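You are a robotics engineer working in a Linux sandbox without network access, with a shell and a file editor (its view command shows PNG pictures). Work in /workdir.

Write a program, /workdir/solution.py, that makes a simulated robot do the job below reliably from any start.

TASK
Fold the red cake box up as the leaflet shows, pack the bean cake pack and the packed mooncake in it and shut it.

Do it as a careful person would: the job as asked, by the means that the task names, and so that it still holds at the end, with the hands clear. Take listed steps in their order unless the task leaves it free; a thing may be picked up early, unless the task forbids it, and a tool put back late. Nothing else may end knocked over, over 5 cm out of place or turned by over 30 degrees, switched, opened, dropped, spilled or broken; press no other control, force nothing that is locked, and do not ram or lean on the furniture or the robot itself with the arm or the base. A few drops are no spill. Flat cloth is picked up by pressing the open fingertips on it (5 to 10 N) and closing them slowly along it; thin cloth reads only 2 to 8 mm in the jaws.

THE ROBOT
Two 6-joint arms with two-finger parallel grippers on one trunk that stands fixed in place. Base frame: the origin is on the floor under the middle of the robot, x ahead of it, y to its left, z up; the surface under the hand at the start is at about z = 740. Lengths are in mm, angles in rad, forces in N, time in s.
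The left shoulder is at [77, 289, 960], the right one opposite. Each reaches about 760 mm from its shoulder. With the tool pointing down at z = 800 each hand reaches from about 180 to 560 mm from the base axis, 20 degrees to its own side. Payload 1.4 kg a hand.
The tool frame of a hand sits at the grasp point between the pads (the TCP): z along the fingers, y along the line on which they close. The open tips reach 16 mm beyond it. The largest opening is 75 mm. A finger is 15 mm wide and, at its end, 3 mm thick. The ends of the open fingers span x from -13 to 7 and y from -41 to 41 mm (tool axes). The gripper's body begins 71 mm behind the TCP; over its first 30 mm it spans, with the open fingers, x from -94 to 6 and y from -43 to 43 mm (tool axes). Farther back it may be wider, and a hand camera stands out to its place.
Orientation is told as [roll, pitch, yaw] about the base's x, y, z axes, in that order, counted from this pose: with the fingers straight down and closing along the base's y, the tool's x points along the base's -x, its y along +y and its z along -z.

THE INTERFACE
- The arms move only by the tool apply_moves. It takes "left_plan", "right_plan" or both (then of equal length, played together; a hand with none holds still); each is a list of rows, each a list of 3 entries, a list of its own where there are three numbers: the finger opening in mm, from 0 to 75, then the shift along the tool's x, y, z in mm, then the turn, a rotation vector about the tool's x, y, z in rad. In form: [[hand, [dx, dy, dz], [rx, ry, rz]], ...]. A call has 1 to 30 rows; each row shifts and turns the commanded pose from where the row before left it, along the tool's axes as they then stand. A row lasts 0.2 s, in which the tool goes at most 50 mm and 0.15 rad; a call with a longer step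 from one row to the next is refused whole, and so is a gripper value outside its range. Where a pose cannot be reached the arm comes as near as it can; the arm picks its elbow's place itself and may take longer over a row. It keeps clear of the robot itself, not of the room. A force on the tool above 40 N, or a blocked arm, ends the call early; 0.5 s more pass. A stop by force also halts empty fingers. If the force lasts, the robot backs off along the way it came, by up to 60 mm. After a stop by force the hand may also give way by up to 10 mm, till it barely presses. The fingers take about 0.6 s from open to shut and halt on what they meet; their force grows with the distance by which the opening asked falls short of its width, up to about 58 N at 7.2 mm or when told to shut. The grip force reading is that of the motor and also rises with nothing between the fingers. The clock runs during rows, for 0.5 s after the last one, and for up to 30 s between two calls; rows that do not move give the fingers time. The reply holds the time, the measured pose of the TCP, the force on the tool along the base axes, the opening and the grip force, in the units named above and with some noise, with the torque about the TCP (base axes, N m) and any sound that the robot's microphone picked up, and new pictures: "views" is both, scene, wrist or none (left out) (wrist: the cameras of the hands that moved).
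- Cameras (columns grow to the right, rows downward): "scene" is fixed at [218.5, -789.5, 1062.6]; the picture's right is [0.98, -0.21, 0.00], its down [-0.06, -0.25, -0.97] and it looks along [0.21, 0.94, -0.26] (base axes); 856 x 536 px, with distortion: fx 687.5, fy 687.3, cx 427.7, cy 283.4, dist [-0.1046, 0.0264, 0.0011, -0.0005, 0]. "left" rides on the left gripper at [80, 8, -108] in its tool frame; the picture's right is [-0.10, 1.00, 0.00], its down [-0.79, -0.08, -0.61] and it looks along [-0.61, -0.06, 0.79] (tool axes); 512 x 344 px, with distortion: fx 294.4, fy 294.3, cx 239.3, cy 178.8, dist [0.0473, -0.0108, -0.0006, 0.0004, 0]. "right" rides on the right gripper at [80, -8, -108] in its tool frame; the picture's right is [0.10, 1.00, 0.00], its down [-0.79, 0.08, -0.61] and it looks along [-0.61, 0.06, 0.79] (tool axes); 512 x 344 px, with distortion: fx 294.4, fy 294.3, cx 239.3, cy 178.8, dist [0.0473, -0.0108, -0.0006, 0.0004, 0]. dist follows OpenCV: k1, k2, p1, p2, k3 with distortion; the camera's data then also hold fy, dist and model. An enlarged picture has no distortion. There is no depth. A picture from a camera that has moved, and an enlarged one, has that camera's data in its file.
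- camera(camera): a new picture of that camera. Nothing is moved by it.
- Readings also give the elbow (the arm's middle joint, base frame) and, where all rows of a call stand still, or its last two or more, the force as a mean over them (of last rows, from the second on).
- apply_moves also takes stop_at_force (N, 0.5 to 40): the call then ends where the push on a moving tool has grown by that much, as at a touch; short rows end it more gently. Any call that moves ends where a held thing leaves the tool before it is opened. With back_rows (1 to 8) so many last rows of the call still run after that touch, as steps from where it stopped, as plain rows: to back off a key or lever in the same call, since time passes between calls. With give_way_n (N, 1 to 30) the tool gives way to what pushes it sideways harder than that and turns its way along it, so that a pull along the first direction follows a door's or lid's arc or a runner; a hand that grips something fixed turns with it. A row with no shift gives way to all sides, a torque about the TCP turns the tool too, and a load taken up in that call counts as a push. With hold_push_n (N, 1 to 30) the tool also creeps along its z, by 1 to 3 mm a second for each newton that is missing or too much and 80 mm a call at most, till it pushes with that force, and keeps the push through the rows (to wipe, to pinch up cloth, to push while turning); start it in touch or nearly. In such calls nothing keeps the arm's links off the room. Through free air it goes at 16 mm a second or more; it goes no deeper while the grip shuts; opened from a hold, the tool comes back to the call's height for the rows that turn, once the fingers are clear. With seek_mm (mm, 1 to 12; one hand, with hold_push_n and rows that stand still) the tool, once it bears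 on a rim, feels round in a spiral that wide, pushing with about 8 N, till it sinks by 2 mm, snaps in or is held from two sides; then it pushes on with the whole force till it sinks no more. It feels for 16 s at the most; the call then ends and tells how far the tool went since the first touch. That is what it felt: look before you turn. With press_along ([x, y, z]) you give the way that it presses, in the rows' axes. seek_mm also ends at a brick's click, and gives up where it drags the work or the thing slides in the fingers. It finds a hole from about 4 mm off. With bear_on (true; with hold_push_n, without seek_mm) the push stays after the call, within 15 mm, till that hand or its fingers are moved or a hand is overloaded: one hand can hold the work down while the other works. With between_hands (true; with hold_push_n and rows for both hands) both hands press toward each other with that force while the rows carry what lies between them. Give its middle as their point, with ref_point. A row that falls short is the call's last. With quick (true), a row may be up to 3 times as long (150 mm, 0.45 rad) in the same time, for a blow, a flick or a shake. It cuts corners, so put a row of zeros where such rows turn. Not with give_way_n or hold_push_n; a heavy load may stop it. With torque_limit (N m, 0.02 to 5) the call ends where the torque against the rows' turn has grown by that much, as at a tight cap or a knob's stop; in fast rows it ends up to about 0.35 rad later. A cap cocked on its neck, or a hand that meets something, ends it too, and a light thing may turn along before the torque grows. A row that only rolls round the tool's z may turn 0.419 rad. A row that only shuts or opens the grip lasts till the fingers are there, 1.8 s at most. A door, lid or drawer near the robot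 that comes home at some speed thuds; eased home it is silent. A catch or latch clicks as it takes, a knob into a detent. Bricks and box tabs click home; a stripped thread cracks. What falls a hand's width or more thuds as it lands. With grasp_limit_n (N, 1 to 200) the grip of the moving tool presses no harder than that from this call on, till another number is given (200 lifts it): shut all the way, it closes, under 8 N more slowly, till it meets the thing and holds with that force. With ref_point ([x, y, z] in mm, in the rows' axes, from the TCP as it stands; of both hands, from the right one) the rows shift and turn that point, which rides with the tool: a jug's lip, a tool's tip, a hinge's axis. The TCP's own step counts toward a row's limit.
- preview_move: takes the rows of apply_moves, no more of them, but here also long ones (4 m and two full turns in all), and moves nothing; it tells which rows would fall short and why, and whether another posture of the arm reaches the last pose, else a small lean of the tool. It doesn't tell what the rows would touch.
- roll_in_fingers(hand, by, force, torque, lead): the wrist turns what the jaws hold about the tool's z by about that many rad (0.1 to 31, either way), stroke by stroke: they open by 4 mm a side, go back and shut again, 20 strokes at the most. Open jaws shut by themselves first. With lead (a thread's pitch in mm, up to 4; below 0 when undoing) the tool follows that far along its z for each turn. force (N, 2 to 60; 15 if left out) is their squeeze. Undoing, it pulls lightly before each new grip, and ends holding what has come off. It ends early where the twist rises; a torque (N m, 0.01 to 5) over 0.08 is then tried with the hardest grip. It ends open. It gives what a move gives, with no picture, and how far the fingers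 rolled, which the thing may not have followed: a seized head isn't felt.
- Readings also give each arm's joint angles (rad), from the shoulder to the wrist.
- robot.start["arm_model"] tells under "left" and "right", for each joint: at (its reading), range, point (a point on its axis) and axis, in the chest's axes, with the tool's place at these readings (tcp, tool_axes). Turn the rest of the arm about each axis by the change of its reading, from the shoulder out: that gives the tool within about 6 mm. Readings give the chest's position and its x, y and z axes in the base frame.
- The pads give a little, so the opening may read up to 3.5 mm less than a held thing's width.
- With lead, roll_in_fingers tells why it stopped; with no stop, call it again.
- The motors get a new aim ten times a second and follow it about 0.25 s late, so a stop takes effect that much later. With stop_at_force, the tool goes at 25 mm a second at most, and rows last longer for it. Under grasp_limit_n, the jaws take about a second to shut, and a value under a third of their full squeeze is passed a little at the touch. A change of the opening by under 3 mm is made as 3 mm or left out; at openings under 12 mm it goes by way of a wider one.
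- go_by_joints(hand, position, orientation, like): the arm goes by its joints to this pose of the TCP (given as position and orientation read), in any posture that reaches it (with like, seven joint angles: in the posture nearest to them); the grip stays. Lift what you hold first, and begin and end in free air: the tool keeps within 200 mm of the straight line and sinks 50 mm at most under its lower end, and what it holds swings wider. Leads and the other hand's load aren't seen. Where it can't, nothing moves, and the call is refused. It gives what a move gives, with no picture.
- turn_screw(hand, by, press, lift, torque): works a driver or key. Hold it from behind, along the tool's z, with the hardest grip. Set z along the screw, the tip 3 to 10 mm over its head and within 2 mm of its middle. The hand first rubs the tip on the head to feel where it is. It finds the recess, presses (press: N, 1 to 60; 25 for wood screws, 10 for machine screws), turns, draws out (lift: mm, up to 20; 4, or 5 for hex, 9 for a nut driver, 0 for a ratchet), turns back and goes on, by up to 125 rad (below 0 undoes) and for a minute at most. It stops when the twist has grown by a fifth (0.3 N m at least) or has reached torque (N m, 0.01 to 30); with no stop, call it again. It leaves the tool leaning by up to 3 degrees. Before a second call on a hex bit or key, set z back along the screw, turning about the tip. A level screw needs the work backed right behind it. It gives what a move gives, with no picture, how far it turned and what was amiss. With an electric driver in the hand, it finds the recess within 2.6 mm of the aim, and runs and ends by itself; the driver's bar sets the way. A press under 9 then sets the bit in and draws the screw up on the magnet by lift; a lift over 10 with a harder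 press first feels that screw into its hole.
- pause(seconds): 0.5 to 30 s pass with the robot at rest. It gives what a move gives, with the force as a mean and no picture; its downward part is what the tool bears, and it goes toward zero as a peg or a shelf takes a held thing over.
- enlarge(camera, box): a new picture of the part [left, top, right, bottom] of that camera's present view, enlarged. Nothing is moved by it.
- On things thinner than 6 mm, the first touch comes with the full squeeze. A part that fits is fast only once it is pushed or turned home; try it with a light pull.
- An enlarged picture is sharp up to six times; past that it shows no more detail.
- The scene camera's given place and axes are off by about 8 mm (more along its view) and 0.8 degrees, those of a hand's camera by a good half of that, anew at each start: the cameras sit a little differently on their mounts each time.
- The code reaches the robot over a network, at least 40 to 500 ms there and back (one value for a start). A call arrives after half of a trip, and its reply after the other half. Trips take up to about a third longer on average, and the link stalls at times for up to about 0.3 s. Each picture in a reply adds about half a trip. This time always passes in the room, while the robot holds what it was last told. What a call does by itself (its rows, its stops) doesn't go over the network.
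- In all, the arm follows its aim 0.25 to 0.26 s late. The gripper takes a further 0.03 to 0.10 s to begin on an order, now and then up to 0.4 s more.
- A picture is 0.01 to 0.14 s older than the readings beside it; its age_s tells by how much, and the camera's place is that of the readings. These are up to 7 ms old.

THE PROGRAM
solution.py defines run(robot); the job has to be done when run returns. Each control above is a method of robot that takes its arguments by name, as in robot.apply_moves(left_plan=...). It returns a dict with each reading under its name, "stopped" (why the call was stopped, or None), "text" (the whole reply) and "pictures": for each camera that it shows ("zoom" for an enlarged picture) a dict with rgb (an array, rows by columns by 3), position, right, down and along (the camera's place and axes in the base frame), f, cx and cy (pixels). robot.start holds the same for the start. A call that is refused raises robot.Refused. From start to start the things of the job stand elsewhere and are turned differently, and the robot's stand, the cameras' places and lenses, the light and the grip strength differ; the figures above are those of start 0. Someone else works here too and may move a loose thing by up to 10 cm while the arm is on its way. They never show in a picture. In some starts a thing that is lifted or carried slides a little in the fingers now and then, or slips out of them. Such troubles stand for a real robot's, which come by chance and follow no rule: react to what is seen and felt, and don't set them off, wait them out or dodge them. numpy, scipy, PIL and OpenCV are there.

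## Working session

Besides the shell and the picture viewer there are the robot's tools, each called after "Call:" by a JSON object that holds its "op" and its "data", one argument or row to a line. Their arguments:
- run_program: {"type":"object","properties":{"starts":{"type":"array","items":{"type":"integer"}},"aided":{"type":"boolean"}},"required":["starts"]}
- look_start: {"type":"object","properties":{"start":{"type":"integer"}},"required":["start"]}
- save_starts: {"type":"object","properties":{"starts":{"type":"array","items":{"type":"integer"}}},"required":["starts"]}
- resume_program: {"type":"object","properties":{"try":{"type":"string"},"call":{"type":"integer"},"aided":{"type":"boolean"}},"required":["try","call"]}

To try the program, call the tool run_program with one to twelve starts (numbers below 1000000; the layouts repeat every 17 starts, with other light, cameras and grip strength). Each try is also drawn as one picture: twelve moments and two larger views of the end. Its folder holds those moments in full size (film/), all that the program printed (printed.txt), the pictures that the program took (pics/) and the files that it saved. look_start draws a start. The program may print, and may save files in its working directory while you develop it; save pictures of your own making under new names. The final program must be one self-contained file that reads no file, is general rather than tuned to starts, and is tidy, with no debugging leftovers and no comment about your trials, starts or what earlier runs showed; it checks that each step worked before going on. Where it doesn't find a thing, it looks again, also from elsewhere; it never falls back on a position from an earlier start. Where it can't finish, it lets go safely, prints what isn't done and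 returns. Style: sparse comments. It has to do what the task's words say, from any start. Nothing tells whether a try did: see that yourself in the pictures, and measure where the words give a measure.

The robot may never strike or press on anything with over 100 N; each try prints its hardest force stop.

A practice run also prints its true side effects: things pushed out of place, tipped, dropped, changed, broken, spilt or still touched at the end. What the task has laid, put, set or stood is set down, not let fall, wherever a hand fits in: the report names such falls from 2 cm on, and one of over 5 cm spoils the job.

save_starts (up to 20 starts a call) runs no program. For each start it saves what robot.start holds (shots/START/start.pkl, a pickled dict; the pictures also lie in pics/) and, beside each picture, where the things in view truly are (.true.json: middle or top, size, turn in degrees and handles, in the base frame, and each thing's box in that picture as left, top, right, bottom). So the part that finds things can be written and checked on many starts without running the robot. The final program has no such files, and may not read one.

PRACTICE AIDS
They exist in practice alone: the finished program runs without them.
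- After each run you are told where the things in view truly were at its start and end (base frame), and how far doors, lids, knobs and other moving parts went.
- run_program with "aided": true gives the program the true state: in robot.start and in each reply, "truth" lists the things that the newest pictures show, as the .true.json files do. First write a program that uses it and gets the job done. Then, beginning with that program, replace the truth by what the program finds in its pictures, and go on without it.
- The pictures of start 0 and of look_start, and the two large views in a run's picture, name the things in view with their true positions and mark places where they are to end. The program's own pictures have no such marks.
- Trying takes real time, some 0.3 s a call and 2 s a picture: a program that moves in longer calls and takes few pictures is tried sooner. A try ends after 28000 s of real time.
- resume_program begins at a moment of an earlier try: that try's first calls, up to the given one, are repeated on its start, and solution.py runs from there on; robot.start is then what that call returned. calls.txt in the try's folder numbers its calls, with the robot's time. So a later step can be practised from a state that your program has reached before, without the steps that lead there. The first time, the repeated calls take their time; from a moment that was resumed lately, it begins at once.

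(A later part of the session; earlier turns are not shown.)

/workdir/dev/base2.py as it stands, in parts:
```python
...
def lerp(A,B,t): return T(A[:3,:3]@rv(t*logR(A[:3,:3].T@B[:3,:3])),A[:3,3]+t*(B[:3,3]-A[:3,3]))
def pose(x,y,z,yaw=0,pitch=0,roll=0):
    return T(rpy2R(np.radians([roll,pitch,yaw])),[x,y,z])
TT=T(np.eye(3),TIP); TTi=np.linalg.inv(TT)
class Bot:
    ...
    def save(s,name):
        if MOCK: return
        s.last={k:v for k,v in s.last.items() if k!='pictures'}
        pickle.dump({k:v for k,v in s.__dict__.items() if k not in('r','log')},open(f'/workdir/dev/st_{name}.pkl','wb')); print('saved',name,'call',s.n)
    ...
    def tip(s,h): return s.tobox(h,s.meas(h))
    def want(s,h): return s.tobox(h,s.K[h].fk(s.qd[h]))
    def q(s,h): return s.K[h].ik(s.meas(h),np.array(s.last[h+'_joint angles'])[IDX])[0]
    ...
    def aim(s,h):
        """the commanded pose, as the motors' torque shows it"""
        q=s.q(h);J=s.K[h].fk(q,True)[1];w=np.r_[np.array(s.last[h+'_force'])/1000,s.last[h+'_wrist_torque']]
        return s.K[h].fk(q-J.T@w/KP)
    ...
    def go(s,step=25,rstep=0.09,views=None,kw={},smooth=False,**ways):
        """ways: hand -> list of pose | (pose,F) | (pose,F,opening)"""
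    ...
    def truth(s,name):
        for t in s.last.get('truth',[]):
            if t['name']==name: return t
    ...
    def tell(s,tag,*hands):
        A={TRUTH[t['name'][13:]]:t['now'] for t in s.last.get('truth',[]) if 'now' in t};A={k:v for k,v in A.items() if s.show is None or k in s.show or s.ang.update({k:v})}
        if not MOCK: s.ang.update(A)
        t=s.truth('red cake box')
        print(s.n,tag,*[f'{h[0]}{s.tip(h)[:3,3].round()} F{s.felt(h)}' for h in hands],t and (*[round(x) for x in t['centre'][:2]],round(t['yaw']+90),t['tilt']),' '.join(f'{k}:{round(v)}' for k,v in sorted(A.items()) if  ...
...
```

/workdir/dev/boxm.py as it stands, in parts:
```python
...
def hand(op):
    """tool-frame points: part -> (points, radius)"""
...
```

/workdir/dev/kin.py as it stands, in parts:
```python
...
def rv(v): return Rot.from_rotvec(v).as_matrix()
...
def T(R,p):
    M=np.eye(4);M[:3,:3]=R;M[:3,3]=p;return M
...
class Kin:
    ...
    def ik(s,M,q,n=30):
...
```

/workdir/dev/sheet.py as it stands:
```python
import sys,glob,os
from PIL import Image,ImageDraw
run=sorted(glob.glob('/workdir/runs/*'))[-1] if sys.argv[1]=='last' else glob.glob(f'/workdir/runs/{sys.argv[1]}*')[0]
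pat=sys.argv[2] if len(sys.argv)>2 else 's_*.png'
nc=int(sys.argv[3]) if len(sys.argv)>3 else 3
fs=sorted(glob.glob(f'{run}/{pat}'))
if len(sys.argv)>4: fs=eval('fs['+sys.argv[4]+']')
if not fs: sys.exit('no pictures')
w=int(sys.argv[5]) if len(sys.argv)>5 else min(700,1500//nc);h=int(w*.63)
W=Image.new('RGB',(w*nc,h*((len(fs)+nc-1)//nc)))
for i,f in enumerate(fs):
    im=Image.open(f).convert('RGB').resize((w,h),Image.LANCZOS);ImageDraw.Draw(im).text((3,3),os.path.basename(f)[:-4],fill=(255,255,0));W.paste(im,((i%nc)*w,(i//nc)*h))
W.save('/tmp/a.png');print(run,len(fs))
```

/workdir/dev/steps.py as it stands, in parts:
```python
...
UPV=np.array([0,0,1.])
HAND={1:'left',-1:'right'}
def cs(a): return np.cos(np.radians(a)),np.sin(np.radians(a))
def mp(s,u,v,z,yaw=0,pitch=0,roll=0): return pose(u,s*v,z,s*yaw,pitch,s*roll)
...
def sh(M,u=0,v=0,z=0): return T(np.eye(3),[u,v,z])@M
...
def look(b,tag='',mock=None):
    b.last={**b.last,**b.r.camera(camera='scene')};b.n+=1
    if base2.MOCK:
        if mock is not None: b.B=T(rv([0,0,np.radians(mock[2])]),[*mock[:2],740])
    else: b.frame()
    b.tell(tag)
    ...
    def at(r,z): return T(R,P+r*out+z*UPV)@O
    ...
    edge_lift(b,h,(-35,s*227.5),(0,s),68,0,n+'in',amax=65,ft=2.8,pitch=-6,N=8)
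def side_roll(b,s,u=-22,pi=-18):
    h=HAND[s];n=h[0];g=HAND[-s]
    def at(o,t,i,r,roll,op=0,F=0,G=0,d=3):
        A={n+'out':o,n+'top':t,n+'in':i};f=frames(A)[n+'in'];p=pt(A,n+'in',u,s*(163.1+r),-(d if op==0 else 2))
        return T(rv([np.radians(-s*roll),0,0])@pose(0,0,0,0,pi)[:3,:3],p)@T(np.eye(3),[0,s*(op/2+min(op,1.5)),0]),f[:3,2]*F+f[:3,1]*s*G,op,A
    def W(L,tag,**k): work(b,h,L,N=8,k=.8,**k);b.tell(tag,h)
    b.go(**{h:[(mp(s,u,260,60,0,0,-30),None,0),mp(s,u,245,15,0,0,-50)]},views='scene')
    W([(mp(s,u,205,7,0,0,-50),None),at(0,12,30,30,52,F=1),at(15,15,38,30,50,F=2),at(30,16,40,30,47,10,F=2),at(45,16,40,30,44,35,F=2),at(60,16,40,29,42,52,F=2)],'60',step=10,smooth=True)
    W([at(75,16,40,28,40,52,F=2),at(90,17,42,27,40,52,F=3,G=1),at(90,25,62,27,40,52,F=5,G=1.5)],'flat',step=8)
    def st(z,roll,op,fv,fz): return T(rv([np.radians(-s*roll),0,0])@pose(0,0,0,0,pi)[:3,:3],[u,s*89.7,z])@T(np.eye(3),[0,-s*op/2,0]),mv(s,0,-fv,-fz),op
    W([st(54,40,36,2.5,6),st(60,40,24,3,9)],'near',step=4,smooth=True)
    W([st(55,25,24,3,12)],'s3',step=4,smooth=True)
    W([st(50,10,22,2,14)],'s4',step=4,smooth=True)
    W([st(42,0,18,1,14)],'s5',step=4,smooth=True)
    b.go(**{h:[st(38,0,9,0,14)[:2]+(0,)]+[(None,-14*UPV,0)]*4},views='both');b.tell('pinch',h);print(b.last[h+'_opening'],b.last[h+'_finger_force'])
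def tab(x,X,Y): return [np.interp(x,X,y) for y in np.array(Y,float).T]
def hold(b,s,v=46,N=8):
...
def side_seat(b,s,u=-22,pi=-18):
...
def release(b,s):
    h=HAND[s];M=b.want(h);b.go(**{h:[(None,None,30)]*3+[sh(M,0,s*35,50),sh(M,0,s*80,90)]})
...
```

Call:
{"op": "resume_program", "data": {
  "try": "062_start1",
  "call": 136,
  "aided": true
}}

```text
start 1: the program crashed; ended at 360 s after 13 calls; force stops 0; side effects: gift front is still touched; gift left inner is still touched; picture: runs/066_start1/film.png
truly, at the start (base frame, mm): red cake box middle [379.0, 122.0, 741.0], turned -80.0 degrees; bean cake pack middle [292.0, -196.0, 750.0], turned 46.0 degrees; red cake box inside top [383.0, 123.0, 743.0], turned -80.0 degrees; packed mooncake middle [425.0, -250.0, 751.0], turned -151.0 degrees; red cake box left outer wall middle [359.0, 243.0, 741.0], turned to 0.0 degrees (shut 90.0, open 0.0); red cake box front wall middle [286.0, 106.0, 741.0], turned to 0.0 degrees (shut 90.0, open 0.0); red cake box left front ear middle [268.0, 217.0, 741.0], turned to -0.0 degrees (shut 90.0, open 0.0); red cake box left wall top middle [353.0, 280.0, 741.0], turned to 0.0 degrees (shut 90.0, open 0.0); red cake box back wall middle [474.0, 138.0, 741.0], turned to -0.0 degrees (shut 90.0, open 0.0); red cake box left back ear middle [453.0, 249.0, 741.0], turned to 0.0 degrees (shut 90.0, open 0.0); red cake box left inner wall middle [347.0, 316.0, 741.0], turned to 0.0 degrees (shut 90.0, open 0.0); red cake box right outer wall middle [400.0, 1.0, 741.0], turned to 0.0 degrees (shut 90.0, open 0.0); red cake box right front ear middle [305.0, -5.0, 741.0], turned to -0.0 degrees (shut 90.0, open 0.0); red cake box right back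 ear middle [491.0, 27.0, 741.0], turned to 0.0 degrees (shut 90.0, open 0.0); red cake box right wall top middle [406.0, -36.0, 741.0], turned to 0.0 degrees (shut 90.0, open 0.0); red cake box left lid wing middle [550.0, 255.0, 741.0], turned to 0.0 degrees (shut 90.0, open 0.0)
truly, at the end (base frame, mm): red cake box middle [406.0, 119.0, 742.0], turned -95.0 degrees; bean cake pack middle [292.0, -196.0, 750.0], turned 46.0 degrees; red cake box left front ear middle [379.0, 207.0, 775.0], turned to 89.5 degrees (shut 90.0, open 0.0); red cake box right front ear middle [363.0, 37.0, 775.0], turned to 89.5 degrees (shut 90.0, open 0.0); red cake box left outer wall middle [414.0, 207.0, 776.0], turned to 89.6 degrees (shut 90.0, open 0.0); red cake box left inner wall middle [413.0, 196.0, 780.0], turned to 110.2 degrees (shut 90.0, open 0.0); red cake box left wall top middle [414.0, 204.0, 811.0], turned to 60.9 degrees (shut 90.0, open 0.0); red cake box front wall middle [344.0, 125.0, 775.0], turned to 87.8 degrees (shut 90.0, open 0.0); red cake box right inner wall middle [399.0, 38.0, 776.0], turned to 88.9 degrees (shut 90.0, open 0.0); red cake box right outer wall middle [398.0, 31.0, 776.0], turned to 89.6 degrees (shut 90.0, open 0.0); red cake box right wall top middle [398.0, 34.0, 809.0], turned to 90.5 degrees (shut 90.0, open 0.0); red cake box left back ear middle [449.0, 200.0, 775.0], turned to 89.5 degrees (shut 90.0, open 0.0); red cake box back wall middle [469.0, 113.0, 776.0], turned to 87.9 degrees (shut 90.0, open 0.0); red cake box left lid wing middle [492.0, 214.0, 869.0], turned to -3.6 degrees (shut 90.0, open 0.0); red cake box right lid wing middle [470.0, 10.0, 869.0], turned to 1.3 degrees (shut 90.0, open 0.0); red cake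 box lid middle [480.0, 112.0, 869.0], turned to -7.9 degrees (shut 90.0, open 0.0)
truly, parts that move: red cake box left outer wall turns from 90 (shut) to 0 (open) degrees: 0 at the start, 0 to 90.4 on the way, 89.6 at the end; red cake box front wall turns from 90 (shut) to 0 (open) degrees: 0 at the start, 0 to 88.6 on the way, 87.8 at the end; red cake box left front ear turns from 90 (shut) to 0 (open) degrees: -0 at the start, -0 to 90 on the way, 89.5 at the end; red cake box left wall top turns from 90 (shut) to 0 (open) degrees: 0 at the start, 0 to 65.8 on the way, 60.9 at the end; red cake box back wall turns from 90 (shut) to 0 (open) degrees: -0 at the start, -0 to 88.4 on the way, 87.9 at the end; red cake box left back ear turns from 90 (shut) to 0 (open) degrees: 0 at the start, 0 to 90 on the way, 89.5 at the end; red cake box left inner wall turns from 90 (shut) to 0 (open) degrees: 0 at the start, 0 to 114.4 on the way, 110.2 at the end; red cake box right outer wall turns from 90 (shut) to 0 (open) degrees: 0 at the start, 0 to 89.6 on the way, 89.6 at the end
138 60 l[-25. 130.  76.] F[ 0.4 -1.4 -1.4] (406, 118, -5, 0) lin:33 lout:65 ltop:13
139 flat l[-26.  78.  57.] F[ 0.2 -1.7 -4.8] (406, 118, -5, 0) lin:50 lout:90 ltop:38
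[let go in row 4 ] 141 near l[-28.  85.  54.] F[-2.4  1.3  1.1] (406, 118, -5, 1) lin:81 lout:86 ltop:56
142 s3 l[-31.  80.  49.] F[-1.7 -1.2 -6.7] (406, 118, -5, 0) lin:85 lout:90 ltop:60
143 s4 l[-36.  82.  38.] F[-2.  -0.6 -3.7] (406, 118, -5, 0) lin:98 lout:89 ltop:63
144 s5 l[-43.  84.  24.] F[-1.5 -0.4 -3.4] (406, 118, -5, 0) lin:107 lout:90 ltop:64
145 pinch l[-43.  89.  23.] F[  0.1   0.1 -11.6] (406, 118, -5, 0) lin:114 lout:90 ltop:66
8.2 56.5
saved c16 call 145
pinch at [-42.5  89.   23.3]
147 drag l[-42.  89.  18.] F[  0.9  -0.1 -20.2] (406, 119, -5, 0) lin:114 lout:90 ltop:66
Traceback (most recent call last):
  File "solution.py", line 6, in run
    side_seat(b,1);b.ang.update(ltop=90,lin=90);look(b,'left done');b.save('c17')
    ~~~~~~~~~^^^^^
  File "/workdir/dev/steps.py", line 149, in side_seat
    b.go(**{h:[(sh(M,z=-10),None)]});b.go(**{h:[(None,None,24)]*3},kw=dict(grasp_limit_n=200))
                                     ~~~~^^^^^^^^^^^^^^^^^^^^^^^^^^^^^^^^^^^^^^^^^^^^^^^^^^^^^
  File "/workdir/dev/base2.py", line 105, in go
    return s.run(paths,views,**kw)
           ~~~~~^^^^^^^^^^^^^^^^^^
  File "/workdir/dev/base2.py", line 80, in run
    if bad: raise Short(bad)
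            ^^^^^^^^^^^^^^^^
base2.Short: ["left hand out of reach, approached as far as the arm can: row 1 (row 1: the arm can't take that pose from this posture; short by 0.0 mm and 0.07 rad)"]
```

```bash
cd /workdir; python3 - <<'E'
s=open('dev/steps.py').read()
a=s.index("    W([(mp(s,u,205,7,0,0,-50),None)");z=s.index("def tab(")
s=s[:a]+'''    W([(mp(s,u,205,7,0,0,-50),None),at(0,12,30,28,52,F=1),at(15,15,38,25,50,F=2),at(30,16,36,22,47,10,F=2),at(45,14,33,R,42,35,F=2),at(60,13,33,R,38,52,F=2)],'60',step=10,smooth=True)
    W([at(75,14,33,R,35,52,F=2),at(90,17,38,R,32,52,F=3,G=1),at(90,42,48,R,28,52,F=8,G=1.5)],'flat',step=6)
    W([at(90,70,50,R,22,52,F=8,G=5)],'t70',step=4,smooth=True)
    W([at(90,100,50,R+1,14,48,F=7,G=7)],'t100',step=4,smooth=True)
    W([at(90,95,65,28,8,34,F=4,G=7),at(90,90,80,32,2,22,F=1,G=7)],'i80',step=4,smooth=True)
    b.go(**{h:[(mp(s,u,85,34,0,pi),-8*UPV,0)]+[(None,-8*UPV,0)]*4},views='both');b.tell('pinch',h);print(b.last[h+'_opening'],b.last[h+'_finger_force'])
'''+s[z:]
s=s.replace("def side_roll(b,s,u=-22,pi=-18):","def side_roll(b,s,u=-22,pi=-18,R=19):")
open('dev/steps.py','w').write(s)
E
cat > solution.py <<'E'
import sys; sys.path.insert(0,'/workdir/dev')
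from steps import *
def run(robot):
    b=Bot(robot,'c15');b.show='lin ltop lout'.split()
    try:
        side_roll(b,1);b.save('c16')
        side_seat(b,1);b.ang.update(ltop=90,lin=90);look(b,'left done');b.save('c17')
    finally: pickle.dump([(c,{k:v for k,v in r.items() if k!='pictures'}) for c,r in b.log],open('log.pkl','wb'))
E
python3 dev/mock.py 1 c15 2>&1 | tail -1
```

```text
calls 15 time 29
```

Call:
{"op": "resume_program", "data": {
  "try": "062_start1",
  "call": 136,
  "aided": true
}}

```text
start 1: the program ran to its end; ended at 365 s after 16 calls; force stops 0; side effects: gift front is still touched; picture: runs/067_start1/film.png
truly, at the start (base frame, mm): red cake box middle [379.0, 122.0, 741.0], turned -80.0 degrees; bean cake pack middle [292.0, -196.0, 750.0], turned 46.0 degrees; red cake box inside top [383.0, 123.0, 743.0], turned -80.0 degrees; packed mooncake middle [425.0, -250.0, 751.0], turned -151.0 degrees; red cake box left outer wall middle [359.0, 243.0, 741.0], turned to 0.0 degrees (shut 90.0, open 0.0); red cake box front wall middle [286.0, 106.0, 741.0], turned to 0.0 degrees (shut 90.0, open 0.0); red cake box left front ear middle [268.0, 217.0, 741.0], turned to -0.0 degrees (shut 90.0, open 0.0); red cake box left wall top middle [353.0, 280.0, 741.0], turned to 0.0 degrees (shut 90.0, open 0.0); red cake box back wall middle [474.0, 138.0, 741.0], turned to -0.0 degrees (shut 90.0, open 0.0); red cake box left back ear middle [453.0, 249.0, 741.0], turned to 0.0 degrees (shut 90.0, open 0.0); red cake box left inner wall middle [347.0, 316.0, 741.0], turned to 0.0 degrees (shut 90.0, open 0.0); red cake box right outer wall middle [400.0, 1.0, 741.0], turned to 0.0 degrees (shut 90.0, open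 0.0); red cake box right front ear middle [305.0, -5.0, 741.0], turned to -0.0 degrees (shut 90.0, open 0.0); red cake box right back ear middle [491.0, 27.0, 741.0], turned to 0.0 degrees (shut 90.0, open 0.0); red cake box right wall top middle [406.0, -36.0, 741.0], turned to 0.0 degrees (shut 90.0, open 0.0); red cake box left lid wing middle [550.0, 255.0, 741.0], turned to 0.0 degrees (shut 90.0, open 0.0)
truly, at the end (base frame, mm): red cake box middle [406.0, 119.0, 742.0], turned -95.0 degrees; bean cake pack middle [292.0, -196.0, 750.0], turned 46.0 degrees; red cake box inside top [410.0, 118.0, 743.0], turned -95.0 degrees; red cake box right front ear middle [364.0, 37.0, 775.0], turned to 89.5 degrees (shut 90.0, open 0.0); red cake box left inner wall middle [415.0, 221.0, 820.0], turned to 39.5 degrees (shut 90.0, open 0.0); red cake box front wall middle [344.0, 124.0, 775.0], turned to 88.2 degrees (shut 90.0, open 0.0); red cake box right inner wall middle [399.0, 38.0, 776.0], turned to 88.9 degrees (shut 90.0, open 0.0); red cake box right outer wall middle [398.0, 31.0, 776.0], turned to 89.6 degrees (shut 90.0, open 0.0); red cake box right wall top middle [398.0, 34.0, 810.0], turned to 90.5 degrees (shut 90.0, open 0.0); red cake box left wall top middle [417.0, 249.0, 797.0], turned to 54.6 degrees (shut 90.0, open 0.0); red cake box left lid wing middle [490.0, 214.0, 869.0], turned to -3.6 degrees (shut 90.0, open 0.0); red cake box left front ear middle [379.0, 207.0, 775.0], turned to 88.8 degrees (shut 90.0, open 0.0); red cake box right back ear middle [433.0, 31.0, 775.0], turned to 89.5 degrees (shut 90.0, open 0.0); red cake box left outer wall middle [416.0, 229.0, 768.0], turned to 50.2 degrees (shut 90.0, open 0.0); red cake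 box left back ear middle [449.0, 203.0, 775.0], turned to 85.2 degrees (shut 90.0, open 0.0); red cake box lid middle [480.0, 112.0, 869.0], turned to -7.7 degrees (shut 90.0, open 0.0)
truly, parts that move: red cake box left outer wall turns from 90 (shut) to 0 (open) degrees: 0 at the start, 0 to 90.4 on the way, 50.2 at the end; red cake box front wall turns from 90 (shut) to 0 (open) degrees: 0 at the start, 0 to 88.9 on the way, 88.2 at the end; red cake box left front ear turns from 90 (shut) to 0 (open) degrees: -0 at the start, -0 to 90 on the way, 88.8 at the end; red cake box left wall top turns from 90 (shut) to 0 (open) degrees: 0 at the start, 0 to 98.3 on the way, 54.6 at the end; red cake box back wall turns from 90 (shut) to 0 (open) degrees: -0 at the start, -0 to 88.4 on the way, 88 at the end; red cake box left back ear turns from 90 (shut) to 0 (open) degrees: 0 at the start, 0 to 90 on the way, 85.2 at the end; red cake box left inner wall turns from 90 (shut) to 0 (open) degrees: 0 at the start, 0 to 69.4 on the way, 39.5 at the end; red cake box right outer wall turns from 90 (shut) to 0 (open) degrees: 0 at the start, 0 to 89.6 on the way, 89.6 at the end
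138 60 l[-23. 139.  70.] F[ 0.1 -1.4 -1.1] (406, 118, -5, 0) lin:32 lout:62 ltop:12
139 flat l[-25.  89.  62.] F[ 0.2 -1.6 -8.1] (406, 118, -5, 0) lin:48 lout:90 ltop:38
140 t70 l[-26.  91.  51.] F[-0.3  0.  -8. ] (406, 118, -5, 0) lin:46 lout:90 ltop:74
141 t100 l[-27.  97.  42.] F[-0.8  3.2 -6.1] (406, 118, -5, 0) lin:52 lout:89 ltop:98
142 i80 l[-33.  82.  31.] F[-1.   1.4 -0.5] (406, 118, -5, 0) lin:63 lout:89 ltop:98
143 pinch l[-33.  82.  30.] F[ 0.9  1.6 -7. ] (406, 118, -5, 0) lin:67 lout:89 ltop:96
19.7 55.8
saved c16 call 143
pinch at [-32.6  82.4  30.5]
145 drag l[-33.  82.  22.] F[  2.    0.5 -25.1] (406, 118, -5, 0) lin:69 lout:89 ltop:94
149 on top l[-13.  78.  73.] F[ 0.2  0.2 -4.8] (406, 119, -5, 1) lin:47 lout:52 ltop:70
150 seated l[-14.  79.  71.] F[ -0.7   0.2 -15. ] (406, 119, -5, 0) lin:52 lout:52 ltop:66
152 left done (406, 119, -5, 0) lin:40 lout:50 ltop:55
saved c17 call 152
```

```bash
cd /workdir; python3 - <<'E'
import sys,pickle;sys.path.insert(0,'dev')
from base2 import *
class R: start=None
b=Bot(R,'c15')
for c,r in pickle.load(open('runs/067_start1/log.pkl','rb'))[::2]:
    b.last=r
    for h in H:
        A=b.aim(h);print(h[0],(A@TT-c[h]@TT)[:3,3],(1000*(b.K[h].ik(A,b.q(h))[0]-b.K[h].ik(c[h],b.q(h))[0])).round(),end='   ')
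    print()
s=open('dev/steps.py').read()
a=s.index("    W([at(90,95,65,28,8,34,F=4,G=7)");z=s.index("def tab(")
s=s[:a]+'''    W([at(90,95,55,36,4,46,F=3,G=4),at(90,88,60,50,-8,46,F=3,G=1)],'deep',step=5,smooth=True)
    W([at(90,80,75,50,-8,34,F=3,G=-2),at(90,75,90,50,-8,26,F=2,G=-3),at(90,72,105,50,-7,15,F=1,G=-3)],'shut',step=3,smooth=True);print(b.last[h+'_opening'],b.last[h+'_finger_force'])
    b.go(**{h:[(mp(s,u,85,24,0,pi),None,0)]+[(None,None,0)]*3},views='both');b.tell('pinch',h);print(b.last[h+'_opening'],b.last[h+'_finger_force'])
'''+s[z:]
open('dev/steps.py','w').write(s)
E
python3 dev/mock.py 1 c15 2>&1 | grep -v "fing-l"
```

```text
l [ 6.9  6.9 -2.3] [ -0. -26.  17. -54.  19.  -1.]   r [-1.5 -9.9 -1.2] [-6. -4.  1. 38. 14. -5.]   
l [-6.5 -3.6  2.8] [  0.  -4.  -2.  30. -25.  -9.]   r [18.   5.9  8.4] [-12.  -8. -13. -32.  25. -10.]   
l [ 7.9 -4.8  3.6] [  2.  -8.  -1. -26. -18.  -4.]   r [-6.3 -8.9 -2.5] [-4.  1.  3. 37. -3.  1.]   
l [ 17.1 -10.3   7.4] [  4. -18.  -0. -61. -21.  -5.]   r [11.9  7.5  7.6] [ -5.  -7. -14. -23.  12.  -3.]   
l [ 0.8 -3.2  1.9] [  2.  -7.  -1.   1. -11.   1.]   r [ 5.8 -0.5  3.9] [ -7.  -7.  -8.   8.   8. -10.]   
l [-5.8  0.3 -2.6] [ 1.  3.  6. 10. -5.  2.]   r [12.8  4.7  7.2] [ -9.  -7. -15. -14.  14. -10.]   
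l [ 1.5 -1.9  3.5] [  4. -10.  -1.  -0.   1.   3.]   r [4.9 8.1 8. ] [ -5. -11.  -7. -17. -20.   3.]   
l [-6.1 -0.9 -3.3] [11.  0. 11.  7. 10.  5.]   r [3.3 2.5 3. ] [-3. -3. -6. -3. -1.  3.]   
calls 16 time 31
```

Call:
{"op": "resume_program", "data": {
  "try": "062_start1",
  "call": 136,
  "aided": true
}}

```text
start 1: the program ran to its end; ended at 369 s after 18 calls; force stops 0; side effects: gift front is still touched; picture: runs/068_start1/film.png
truly, at the start (base frame, mm): red cake box middle [379.0, 122.0, 741.0], turned -80.0 degrees; bean cake pack middle [292.0, -196.0, 750.0], turned 46.0 degrees; red cake box inside top [383.0, 123.0, 743.0], turned -80.0 degrees; packed mooncake middle [425.0, -250.0, 751.0], turned -151.0 degrees; red cake box left outer wall middle [359.0, 243.0, 741.0], turned to 0.0 degrees (shut 90.0, open 0.0); red cake box front wall middle [286.0, 106.0, 741.0], turned to 0.0 degrees (shut 90.0, open 0.0); red cake box left front ear middle [268.0, 217.0, 741.0], turned to -0.0 degrees (shut 90.0, open 0.0); red cake box left wall top middle [353.0, 280.0, 741.0], turned to 0.0 degrees (shut 90.0, open 0.0); red cake box back wall middle [474.0, 138.0, 741.0], turned to -0.0 degrees (shut 90.0, open 0.0); red cake box left back ear middle [453.0, 249.0, 741.0], turned to 0.0 degrees (shut 90.0, open 0.0); red cake box left inner wall middle [347.0, 316.0, 741.0], turned to 0.0 degrees (shut 90.0, open 0.0); red cake box right outer wall middle [400.0, 1.0, 741.0], turned to 0.0 degrees (shut 90.0, open 0.0); red cake box right front ear middle [305.0, -5.0, 741.0], turned to -0.0 degrees (shut 90.0, open 0.0); red cake box right back ear middle [491.0, 27.0, 741.0], turned to 0.0 degrees (shut 90.0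, open 0.0); red cake box right wall top middle [406.0, -36.0, 741.0], turned to 0.0 degrees (shut 90.0, open 0.0); red cake box left lid wing middle [550.0, 255.0, 741.0], turned to 0.0 degrees (shut 90.0, open 0.0)
truly, at the end (base frame, mm): red cake box middle [407.0, 117.0, 742.0], turned -96.0 degrees; bean cake pack middle [292.0, -196.0, 750.0], turned 46.0 degrees; red cake box inside top [411.0, 117.0, 743.0], turned -96.0 degrees; red cake box right front ear middle [363.0, 36.0, 775.0], turned to 89.5 degrees (shut 90.0, open 0.0); red cake box front wall middle [345.0, 124.0, 775.0], turned to 88.4 degrees (shut 90.0, open 0.0); red cake box left wall top middle [415.0, 202.0, 810.0], turned to 82.3 degrees (shut 90.0, open 0.0); red cake box right inner wall middle [398.0, 37.0, 776.0], turned to 88.9 degrees (shut 90.0, open 0.0); red cake box right outer wall middle [398.0, 29.0, 776.0], turned to 89.6 degrees (shut 90.0, open 0.0); red cake box right wall top middle [398.0, 33.0, 810.0], turned to 90.5 degrees (shut 90.0, open 0.0); red cake box left lid wing middle [490.0, 212.0, 870.0], turned to -3.6 degrees (shut 90.0, open 0.0); red cake box left inner wall middle [415.0, 198.0, 777.0], turned to 97.1 degrees (shut 90.0, open 0.0); red cake box left outer wall middle [416.0, 206.0, 776.0], turned to 89.6 degrees (shut 90.0, open 0.0); red cake box left front ear middle [381.0, 206.0, 775.0], turned to 89.5 degrees (shut 90.0, open 0.0); red cake box right back ear middle [432.0, 29.0, 775.0], turned to 89.5 degrees (shut 90.0, open 0.0); red cake box left back ear middle [450.0, 199.0, 775.0], turned to 89.5 degrees (shut 90.0, open 0.0); red cake box lid middle [477.0, 110.0, 870.0], turned to -7.8 degrees (shut 90.0, open 0.0)
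truly, parts that move: red cake box left outer wall turns from 90 (shut) to 0 (open) degrees: 0 at the start, 0 to 90.4 on the way, 89.6 at the end; red cake box front wall turns from 90 (shut) to 0 (open) degrees: 0 at the start, 0 to 88.8 on the way, 88.4 at the end; red cake box left front ear turns from 90 (shut) to 0 (open) degrees: -0 at the start, -0 to 90.1 on the way, 89.5 at the end; red cake box left wall top turns from 90 (shut) to 0 (open) degrees: 0 at the start, 0 to 98.3 on the way, 82.3 at the end; red cake box back wall turns from 90 (shut) to 0 (open) degrees: -0 at the start, -0 to 89.2 on the way, 89.2 at the end; red cake box left back ear turns from 90 (shut) to 0 (open) degrees: 0 at the start, 0 to 90 on the way, 89.5 at the end; red cake box left inner wall turns from 90 (shut) to 0 (open) degrees: 0 at the start, 0 to 115.8 on the way, 97.1 at the end; red cake box right outer wall turns from 90 (shut) to 0 (open) degrees: 0 at the start, 0 to 89.6 on the way, 89.6 at the end
138 60 l[-23. 138.  70.] F[-0.2 -0.9 -0.5] (406, 118, -5, 0) lin:32 lout:62 ltop:13
139 flat l[-26.  89.  61.] F[-0.2 -1.1 -7. ] (406, 118, -5, 0) lin:47 lout:90 ltop:40
140 t70 l[-26.  91.  51.] F[-0.2 -0.  -8. ] (406, 118, -5, 0) lin:46 lout:90 ltop:74
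141 t100 l[-28.  97.  42.] F[-0.8  3.3 -5.7] (406, 118, -5, 0) lin:52 lout:89 ltop:98
142 deep l[-29.  82.  29.] F[-0.1  1.2  0.1] (406, 118, -5, 0) lin:51 lout:89 ltop:98
[let go in row 6 ] 144 shut l[-21.  89.  29.] F[ 1.8  1.4 -3.5] (407, 117, -6, 0) lin:107 lout:90 ltop:69
14.3 4.9
145 pinch l[-21.  87.  29.] F[ 1.4 -1.1 -4.6] (407, 117, -6, 0) lin:116 lout:90 ltop:64
8.2 56.4
saved c16 call 145
pinch at [-20.9  87.4  28.7]
147 drag l[-23.  88.   7.] F[ -0.7  -0.5 -18.1] (407, 117, -6, 0) lin:99 lout:90 ltop:81 heard: click, click
151 on top l[-11.  86.  72.] F[-0.  -0.5 -4.8] (407, 117, -6, 1) lin:98 lout:90 ltop:81
152 seated l[-12.  86.  70.] F[ -1.   -0.3 -14.8] (407, 117, -6, 0) lin:98 lout:90 ltop:83
154 left done (407, 117, -6, 0) lin:97 lout:90 ltop:82
saved c17 call 154
```

```bash
cd /workdir
python3 - <<'E'
import json,glob,numpy as np
for n in range(17):
    tr={}
    for f in glob.glob(f'shots/{n}/pics/*.true.json'):
        j=json.load(open(f))
        for t in (j if isinstance(j,list) else j.get('things',j)): tr[t['name']]=t
    b=tr['red cake box'];o=f"{n:2d} box {b['centre'][:2]} {b['yaw']+90:.0f}"
    a=np.radians(b['yaw']+90);R=np.array([[np.cos(a),np.sin(a)],[-np.sin(a),np.cos(a)]])
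    for k in('bean cake pack','packed mooncake'):
        t=tr.get(k)
        if t:
            c=np.array(t['centre'][:2]);d=c-[60,-300];o+=f" | {k[:4]} {c} yaw {t['yaw']:.0f} uv {(R@(c-b['centre'][:2])).round()} R{np.hypot(*d):.0f} az{np.degrees(np.arctan2(d[1],d[0])):.0f}"
    print(o)
print(tr['bean cake pack'],tr['packed mooncake'],tr.keys())
E
```

```text
 0 box [356.0, 134.0] 1 | bean [ 359. -225.] yaw 109 uv [  -3. -359.] R308 az14 | pack [ 267. -178.] yaw 124 uv [ -94. -310.] R240 az31
 1 box [379.0, 122.0] 10 | bean [ 292. -196.] yaw 46 uv [-141. -298.] R254 az24 | pack [ 425. -250.] yaw -151 uv [ -19. -374.] R368 az8
 2 box [383.0, 148.0] 20 | bean [ 421. -172.] yaw -59 uv [ -74. -314.] R383 az20 | pack [596. -11.] yaw 10 uv [ 146. -222.] R609 az28
 3 box [412.0, 86.0] 6 | bean [ 474. -263.] yaw -105 uv [  25. -354.] R416 az5 | pack [ 382. -238.] yaw -31 uv [ -64. -319.] R328 az11
 4 box [336.0, 132.0] 19 | bean [ 290. -262.] yaw 28 uv [-172. -358.] R233 az9 | pack [ 319. -171.] yaw 93 uv [-115. -281.] R289 az26
 5 box [271.0, 136.0] 2 | bean [502. -81.] yaw 90 uv [ 223. -225.] R493 az26 | pack [ 364. -229.] yaw 138 uv [  80. -368.] R312 az13
 6 box [318.0, 136.0] -4 | bean [ 357. -264.] yaw 72 uv [  67. -396.] R299 az7 | pack [ 236. -146.] yaw -1 uv [ -62. -287.] R234 az41
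 7 box [407.0, 87.0] 1 | bean [609. -89.] yaw -141 uv [ 199. -179.] R588 az21 | pack [ 374. -236.] yaw -12 uv [ -39. -322.] R320 az12
 8 box [222.0, 234.0] 6 | bean [267. -43.] yaw -3 uv [  16. -280.] R330 az51 | pack [356.  37.] yaw 10 uv [ 113. -210.] R449 az49
 9 box [311.0, 195.0] -2 | bean [317. -83.] yaw -63 uv [  16. -278.] R336 az40 | pack [537. -97.] yaw 52 uv [ 236. -284.] R518 az23
10 box [391.0, 180.0] -14 | bean [ 476. -198.] yaw -91 uv [ 174. -346.] R428 az14 | pack [ 324. -206.] yaw 41 uv [  28. -391.] R280 az20
11 box [298.0, -2.0] 0 | bean [ 460. -225.] yaw -129 uv [ 162. -223.] R407 az11 | pack [ 354. -341.] yaw 140 uv [  56. -339.] R297 az-8
12 box [325.0, 46.0] 3 | bean [ 509. -232.] yaw 88 uv [ 169. -287.] R454 az9 | pack [ 331. -347.] yaw 177 uv [ -15. -393.] R275 az-10
13 box [431.0, 265.0] 9 | bean [468. -48.] yaw -32 uv [ -12. -315.] R480 az32 | pack [363. -38.] yaw -28 uv [-115. -289.] R401 az41
14 box [288.0, 208.0] 23 | bean [ 301. -202.] yaw 52 uv [-148. -382.] R260 az22 | pack [252. -75.] yaw 11 uv [-144. -246.] R296 az50
15 box [321.0, 102.0] -2 | bean [ 218. -178.] yaw -93 uv [ -93. -283.] R200 az38 | pack [ 496. -256.] yaw 56 uv [ 187. -352.] R438 az6
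16 box [313.0, 169.0] 7 | bean [ 511. -170.] yaw 4 uv [ 155. -361.] R469 az16 | pack [ 360. -186.] yaw -173 uv [   3. -358.] R321 az21
{'name': 'bean cake pack', 'centre': [511.0, -170.0, 750.0], 'size': [75.0, 48.0, 20.0], 'yaw': 4.0, 'tilt': 0, 'foot_top_z': [740.0, 760.0], 'box': [-36, 180, 36, 234]} {'name': 'packed mooncake', 'centre': [360.0, -186.0, 751.0], 'size': [55.0, 55.0, 22.0], 'yaw': -173.0, 'tilt': 0, 'foot_top_z': [740.0, 762.0]} dict_keys(['red cake box', 'bean cake pack', 'red cake box inside', 'packed mooncake', 'red cake box back wall', 'red cake box left back ear', 'red cake box left outer wall', 'red cake box right back ear', 'red cake box front wall', 'red cake box right outer wall', 'red cake box lid', 'red cake box left wall top', 'red cake box left front ear', 'red cake box right wall top', 'red cake box left lid wing', 'red cake box right front ear'])
```

```bash
cd /workdir; cat dev/crop.py; ls runs/062_start1/film; python3 - <<'E'
from PIL import Image
import glob
a=Image.open('runs/062_start1/pics/181_scene.png').crop((180,150,480,420)).resize((750,675),Image.LANCZOS)
b=Image.open('runs/060_start1/pics/151_scene.png').crop((280,100,580,370)).resize((750,675),Image.LANCZOS)
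W=Image.new('RGB',(1500,675));W.paste(a,(0,0));W.paste(b,(750,0));W=W.point(lambda v:int(255*(v/255)**.6));W.save('/tmp/a.png')
E
```

```text
import sys,glob
from PIL import Image
d=sorted(glob.glob('/workdir/runs/*'))[-1] if sys.argv[1]=='last' else sys.argv[1]
fs=sorted(glob.glob(d+'/'+sys.argv[2]));box=eval(sys.argv[3]);k=float(sys.argv[4]);nc=int(sys.argv[5])
ims=[Image.open(f).crop(box) for f in fs];ims=[i.resize((int(i.width*k),int(i.height*k)),Image.LANCZOS) for i in ims]
w,h=ims[0].size;S=Image.new('RGB',(w*nc,h*((len(ims)+nc-1)//nc)))
for i,m in enumerate(ims): S.paste(m,(i%nc*w,i//nc*h))
S.save('/tmp/a.png');print([f.split('/')[-1] for f in fs])
00_279s.png
01_296s.png
02_296s.png
03_314s.png
04_314s.png
05_330s.png
06_330s.png
07_333s.png
08_348s.png
09_362s.png
10_362s.png
11_362s.png
```

View /tmp/a.png

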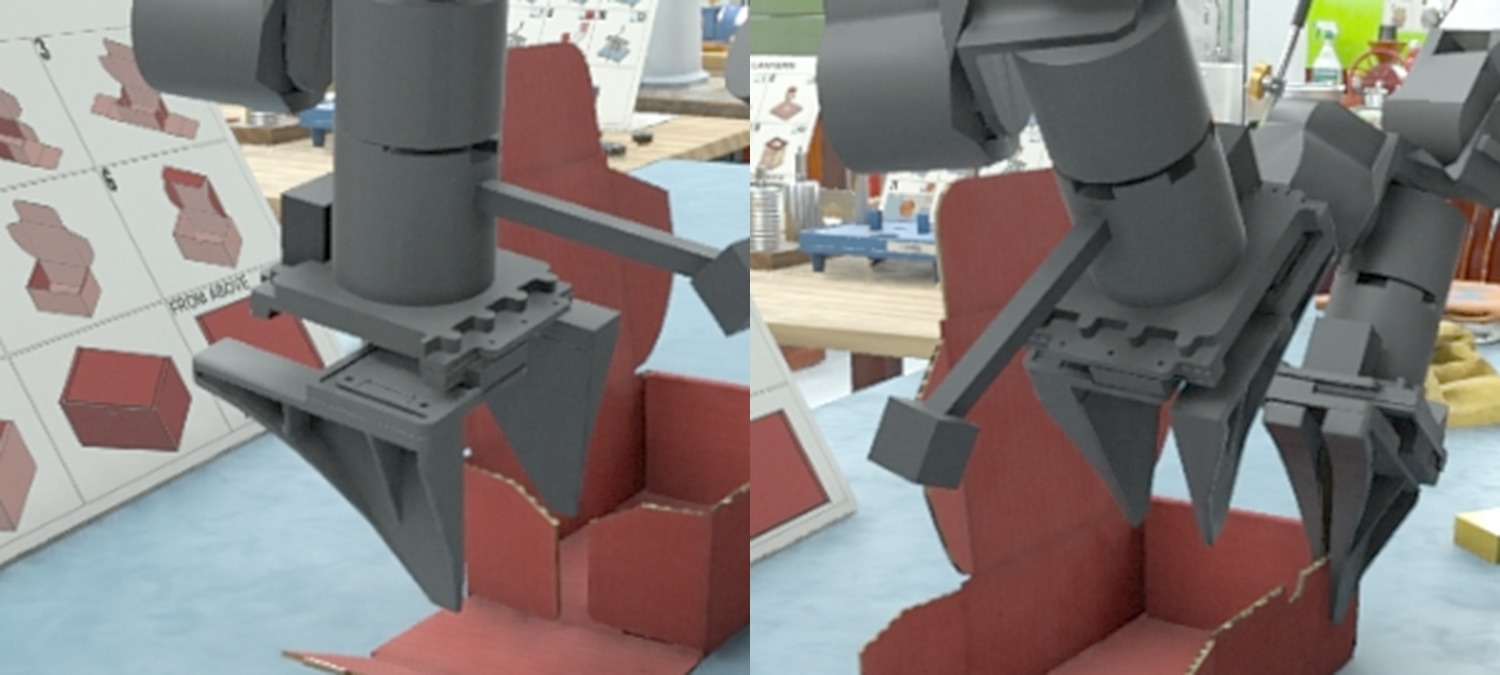

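```bash
cd /workdir; cat >> dev/steps.py <<'E'
def carry(b,s,x,y,yaw):
    h=HAND[s];G=np.linalg.inv(b.B)@T(rv([0,0,np.radians(yaw)]),[x,y,740]);M=b.want(h);Z=sh(M,z=1)
    b.go(**{h:[Z]+[lerp(np.eye(4),G,t)@Z for t in(.33,.67,1)]},step=15);look(b,'carried',(x,y,yaw))
def item(b,name):
    t=b.truth(name)
    if t is None: return None
    M=np.linalg.inv(b.B)@T(rv([0,0,np.radians(t['yaw'])]),t['centre']);return M[0,3],M[1,3],np.degrees(np.arctan2(M[1,0],M[0,0]))
def pack(b,name,at,w,sym,v,shove,lean=25):
    x,y,a=at;a=(a+sym/2-10)%sym-sym/2+10;h='right'
    P=pose(x,y,4,a,-lean)@T(np.eye(3),[0,0,0]);P=sh(P,*(5*np.array(cs(a))))
    b.go(right=[(sh(P,z=130),None,75)],views='both');b.go(right=[sh(P,z=30),P],step=12)
    b.go(right=[(None,None,0)]*7,kw=dict(grasp_limit_n=6));print(name,b.last['right_opening'],b.last['right_finger_force'],b.tip(h)[:3,3])
    Q=pose(9,v,7,0,-lean)
    b.go(right=[sh(P,z=100),sh(Q,-25,z=105)],views='both');print(b.last['right_opening'],item(b,name))
    b.go(right=[sh(Q,-12,z=60),sh(Q,z=20),Q,(Q,-1.5*UPV)],step=10,views='both');b.tell('down',h);print(item(b,name))
    b.go(right=[(None,None,w+9)]*3,kw=dict(grasp_limit_n=200))
    if shove: Q=pose(9,v+shove,18,0,-lean,17);b.go(right=[Q],step=5,rstep=.05)
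    b.go(right=[Q@T(np.eye(3),[0,0,-40]),sh(Q@T(np.eye(3),[0,0,-40]),-15,z=70)],views='both');print(item(b,name));b.tell('packed')
E
cat > solution.py <<'E'
import sys; sys.path.insert(0,'/workdir/dev')
from steps import *
def run(robot):
    b=Bot(robot,'c17');b.show='lin ltop lid'.split()
    M=b.want('left');M=sh(M,0,-10,-40);b.go(left=[M,(M,-23*UPV)],step=10,views='wrist');b.tell('seat','left');b.go(left=[M,sh(M,0,10,40),pose(-40,200,160,-20,-10,-10)])
    carry(b,-1,380,60,0);release(b,-1);look(b)
    R=np.linalg.inv(b.B)
    for name,c,a,w,sym,v,shove in (('bean cake pack',(292,-196),46,48,180,22,24),('packed mooncake',(425,-250),-151,55,90,-24,0)):
        b.go(right=[pose(-50,-150,160,20,-20,0)])
        pack(b,name,(*(R@[*c,740,1])[:2],a-np.degrees(np.arctan2(b.B[1,0],b.B[0,0]))),w,sym,v,shove)
    look(b);b.save('c18')
E
python3 dev/mock.py 1 c17 2>&1
```

```text
!! run:6 carry:163 | r fing-rfe 0, r fing-rtop -1
!! run:10 pack:177 | r body-lid 5
!! run:10 pack:176 | r fing-rtop -1, r fing-rin -1
calls 21 time 53
```

Call:
{"op": "resume_program", "data": {
  "try": "068_start1",
  "call": 154,
  "aided": true
}}

```text
start 1: the program ran to its end; ended at 436 s after 24 calls; force stops 0; side effects: none; picture: runs/069_start1/film.png
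truly, at the start (base frame, mm): red cake box middle [379.0, 122.0, 741.0], turned -80.0 degrees; bean cake pack middle [292.0, -196.0, 750.0], turned 46.0 degrees; red cake box inside top [383.0, 123.0, 743.0], turned -80.0 degrees; packed mooncake middle [425.0, -250.0, 751.0], turned -151.0 degrees; red cake box left outer wall middle [359.0, 243.0, 741.0], turned to 0.0 degrees (shut 90.0, open 0.0); red cake box front wall middle [286.0, 106.0, 741.0], turned to 0.0 degrees (shut 90.0, open 0.0); red cake box left front ear middle [268.0, 217.0, 741.0], turned to -0.0 degrees (shut 90.0, open 0.0); red cake box left wall top middle [353.0, 280.0, 741.0], turned to 0.0 degrees (shut 90.0, open 0.0); red cake box back wall middle [474.0, 138.0, 741.0], turned to -0.0 degrees (shut 90.0, open 0.0); red cake box left back ear middle [453.0, 249.0, 741.0], turned to 0.0 degrees (shut 90.0, open 0.0); red cake box left inner wall middle [347.0, 316.0, 741.0], turned to 0.0 degrees (shut 90.0, open 0.0); red cake box right outer wall middle [400.0, 1.0, 741.0], turned to 0.0 degrees (shut 90.0, open 0.0); red cake box right front ear middle [305.0, -5.0, 741.0], turned to -0.0 degrees (shut 90.0, open 0.0); red cake box right back ear middle [491.0, 27.0, 741.0], turned to 0.0 degrees (shut 90.0, open 0.0); red cake box right wall top middle [406.0, -36.0, 741.0], turned to 0.0 degrees (shut 90.0, open 0.0); red cake box left lid wing middle [550.0, 255.0, 741.0], turned to 0.0 degrees (shut 90.0, open 0.0)
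truly, at the end (base frame, mm): red cake box middle [383.0, 53.0, 741.0], turned -89.0 degrees; bean cake pack middle [293.0, -196.0, 750.0], turned 46.0 degrees; red cake box inside top [387.0, 53.0, 743.0], turned -89.0 degrees; packed mooncake middle [411.0, -307.0, 751.0], turned -151.0 degrees; red cake box right wall top middle [385.0, -33.0, 810.0], turned to 89.1 degrees (shut 90.0, open 0.0); red cake box front wall middle [321.0, 51.0, 775.0], turned to 89.4 degrees (shut 90.0, open 0.0); red cake box right front ear middle [350.0, -33.0, 774.0], turned to 89.5 degrees (shut 90.0, open 0.0); red cake box right inner wall middle [385.0, -29.0, 776.0], turned to 90.3 degrees (shut 90.0, open 0.0); red cake box right outer wall middle [385.0, -36.0, 776.0], turned to 89.6 degrees (shut 90.0, open 0.0); red cake box lid middle [453.0, 54.0, 869.0], turned to -7.2 degrees (shut 90.0, open 0.0); red cake box right back ear middle [419.0, -32.0, 775.0], turned to 89.5 degrees (shut 90.0, open 0.0); red cake box right lid wing middle [455.0, -48.0, 869.0], turned to 1.3 degrees (shut 90.0, open 0.0); red cake box left wall top middle [381.0, 138.0, 809.0], turned to 91.3 degrees (shut 90.0, open 0.0); red cake box back wall middle [445.0, 54.0, 776.0], turned to 89.2 degrees (shut 90.0, open 0.0); red cake box left front ear middle [346.0, 137.0, 774.0], turned to 89.5 degrees (shut 90.0, open 0.0); red cake box left inner wall middle [381.0, 134.0, 776.0], turned to 88.1 degrees (shut 90.0, open 0.0)
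truly, parts that move: red cake box left outer wall turns from 90 (shut) to 0 (open) degrees: 0 at the start, 0 to 90.4 on the way, 89.6 at the end; red cake box front wall turns from 90 (shut) to 0 (open) degrees: 0 at the start, 0 to 89.4 on the way, 89.4 at the end; red cake box left front ear turns from 90 (shut) to 0 (open) degrees: -0 at the start, -0 to 90.1 on the way, 89.5 at the end; red cake box left wall top turns from 90 (shut) to 0 (open) degrees: 0 at the start, 0 to 98.3 on the way, 91.3 at the end; red cake box back wall turns from 90 (shut) to 0 (open) degrees: -0 at the start, -0 to 89.3 on the way, 89.2 at the end; red cake box left back ear turns from 90 (shut) to 0 (open) degrees: 0 at the start, 0 to 90 on the way, 89.5 at the end; red cake box left inner wall turns from 90 (shut) to 0 (open) degrees: 0 at the start, 0 to 115.8 on the way, 88.1 at the end; red cake box right outer wall turns from 90 (shut) to 0 (open) degrees: 0 at the start, 0 to 89.6 on the way, 89.6 at the end
155 seat l[-20.  85.  68.] F[ -0.9   0.2 -21.6] (407, 117, -6, 0) lin:88 ltop:92
158 carried (378, 64, 1, 1) lin:88 ltop:91
160  (376, 57, 3, 0) lid:-8 ltop:91
bean cake pack 54.7 4.5 [ -98.8 -243.5    6.1]
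0.0 (np.float64(-96.1272483140944), np.float64(-248.30938792474288), np.float64(43.0))
166 down r[ 9. 21. 11.] F[ 0.9  0.9 -5.4] (376, 57, 3, 0) lid:-10 lin:88 ltop:91
(np.float64(-96.1272483140944), np.float64(-248.30938792474288), np.float64(43.0))
(np.float64(-96.1272483140944), np.float64(-248.30938792474288), np.float64(43.0))
169 packed (390, 89, -2, 0) lid:-8 lin:88 ltop:91
packed mooncake 0.3 0.0 [  36.5 -308.1    6. ]
0.3 (np.float64(15.901745643978472), np.float64(-365.33290911916794), np.float64(-154.0))
175 down r[  9. -24.  10.] F[ 1.1  0.7 -5.8] (388, 82, 0, 0) lid:-8 lin:88
(np.float64(15.901745643978472), np.float64(-365.33290911916794), np.float64(-154.0))
(np.float64(15.901745643978472), np.float64(-365.33290911916794), np.float64(-154.0))
177 packed (383, 53, 1, 0) lid:-7 lin:88 ltop:91
178  (383, 53, 1, 0) lid:-7 lin:88 ltop:91
saved c18 call 178
```

```bash
cd /workdir; ls runs/069_start1/pics | grep png | tr '\n' ' '; python3 dev/sheet.py last 'pics/*.png' 4 '3:15' 380
```

```text
205_scene.png 206_left.png 209_scene.png 211_scene.png 213_right.png 213_scene.png 216_right.png 216_scene.png 217_right.png 217_scene.png 220_right.png 220_scene.png 222_right.png 222_scene.png 225_right.png 225_scene.png 226_right.png 226_scene.png 228_right.png 228_scene.png 229_scene.png /workdir/runs/069_start1 12
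```

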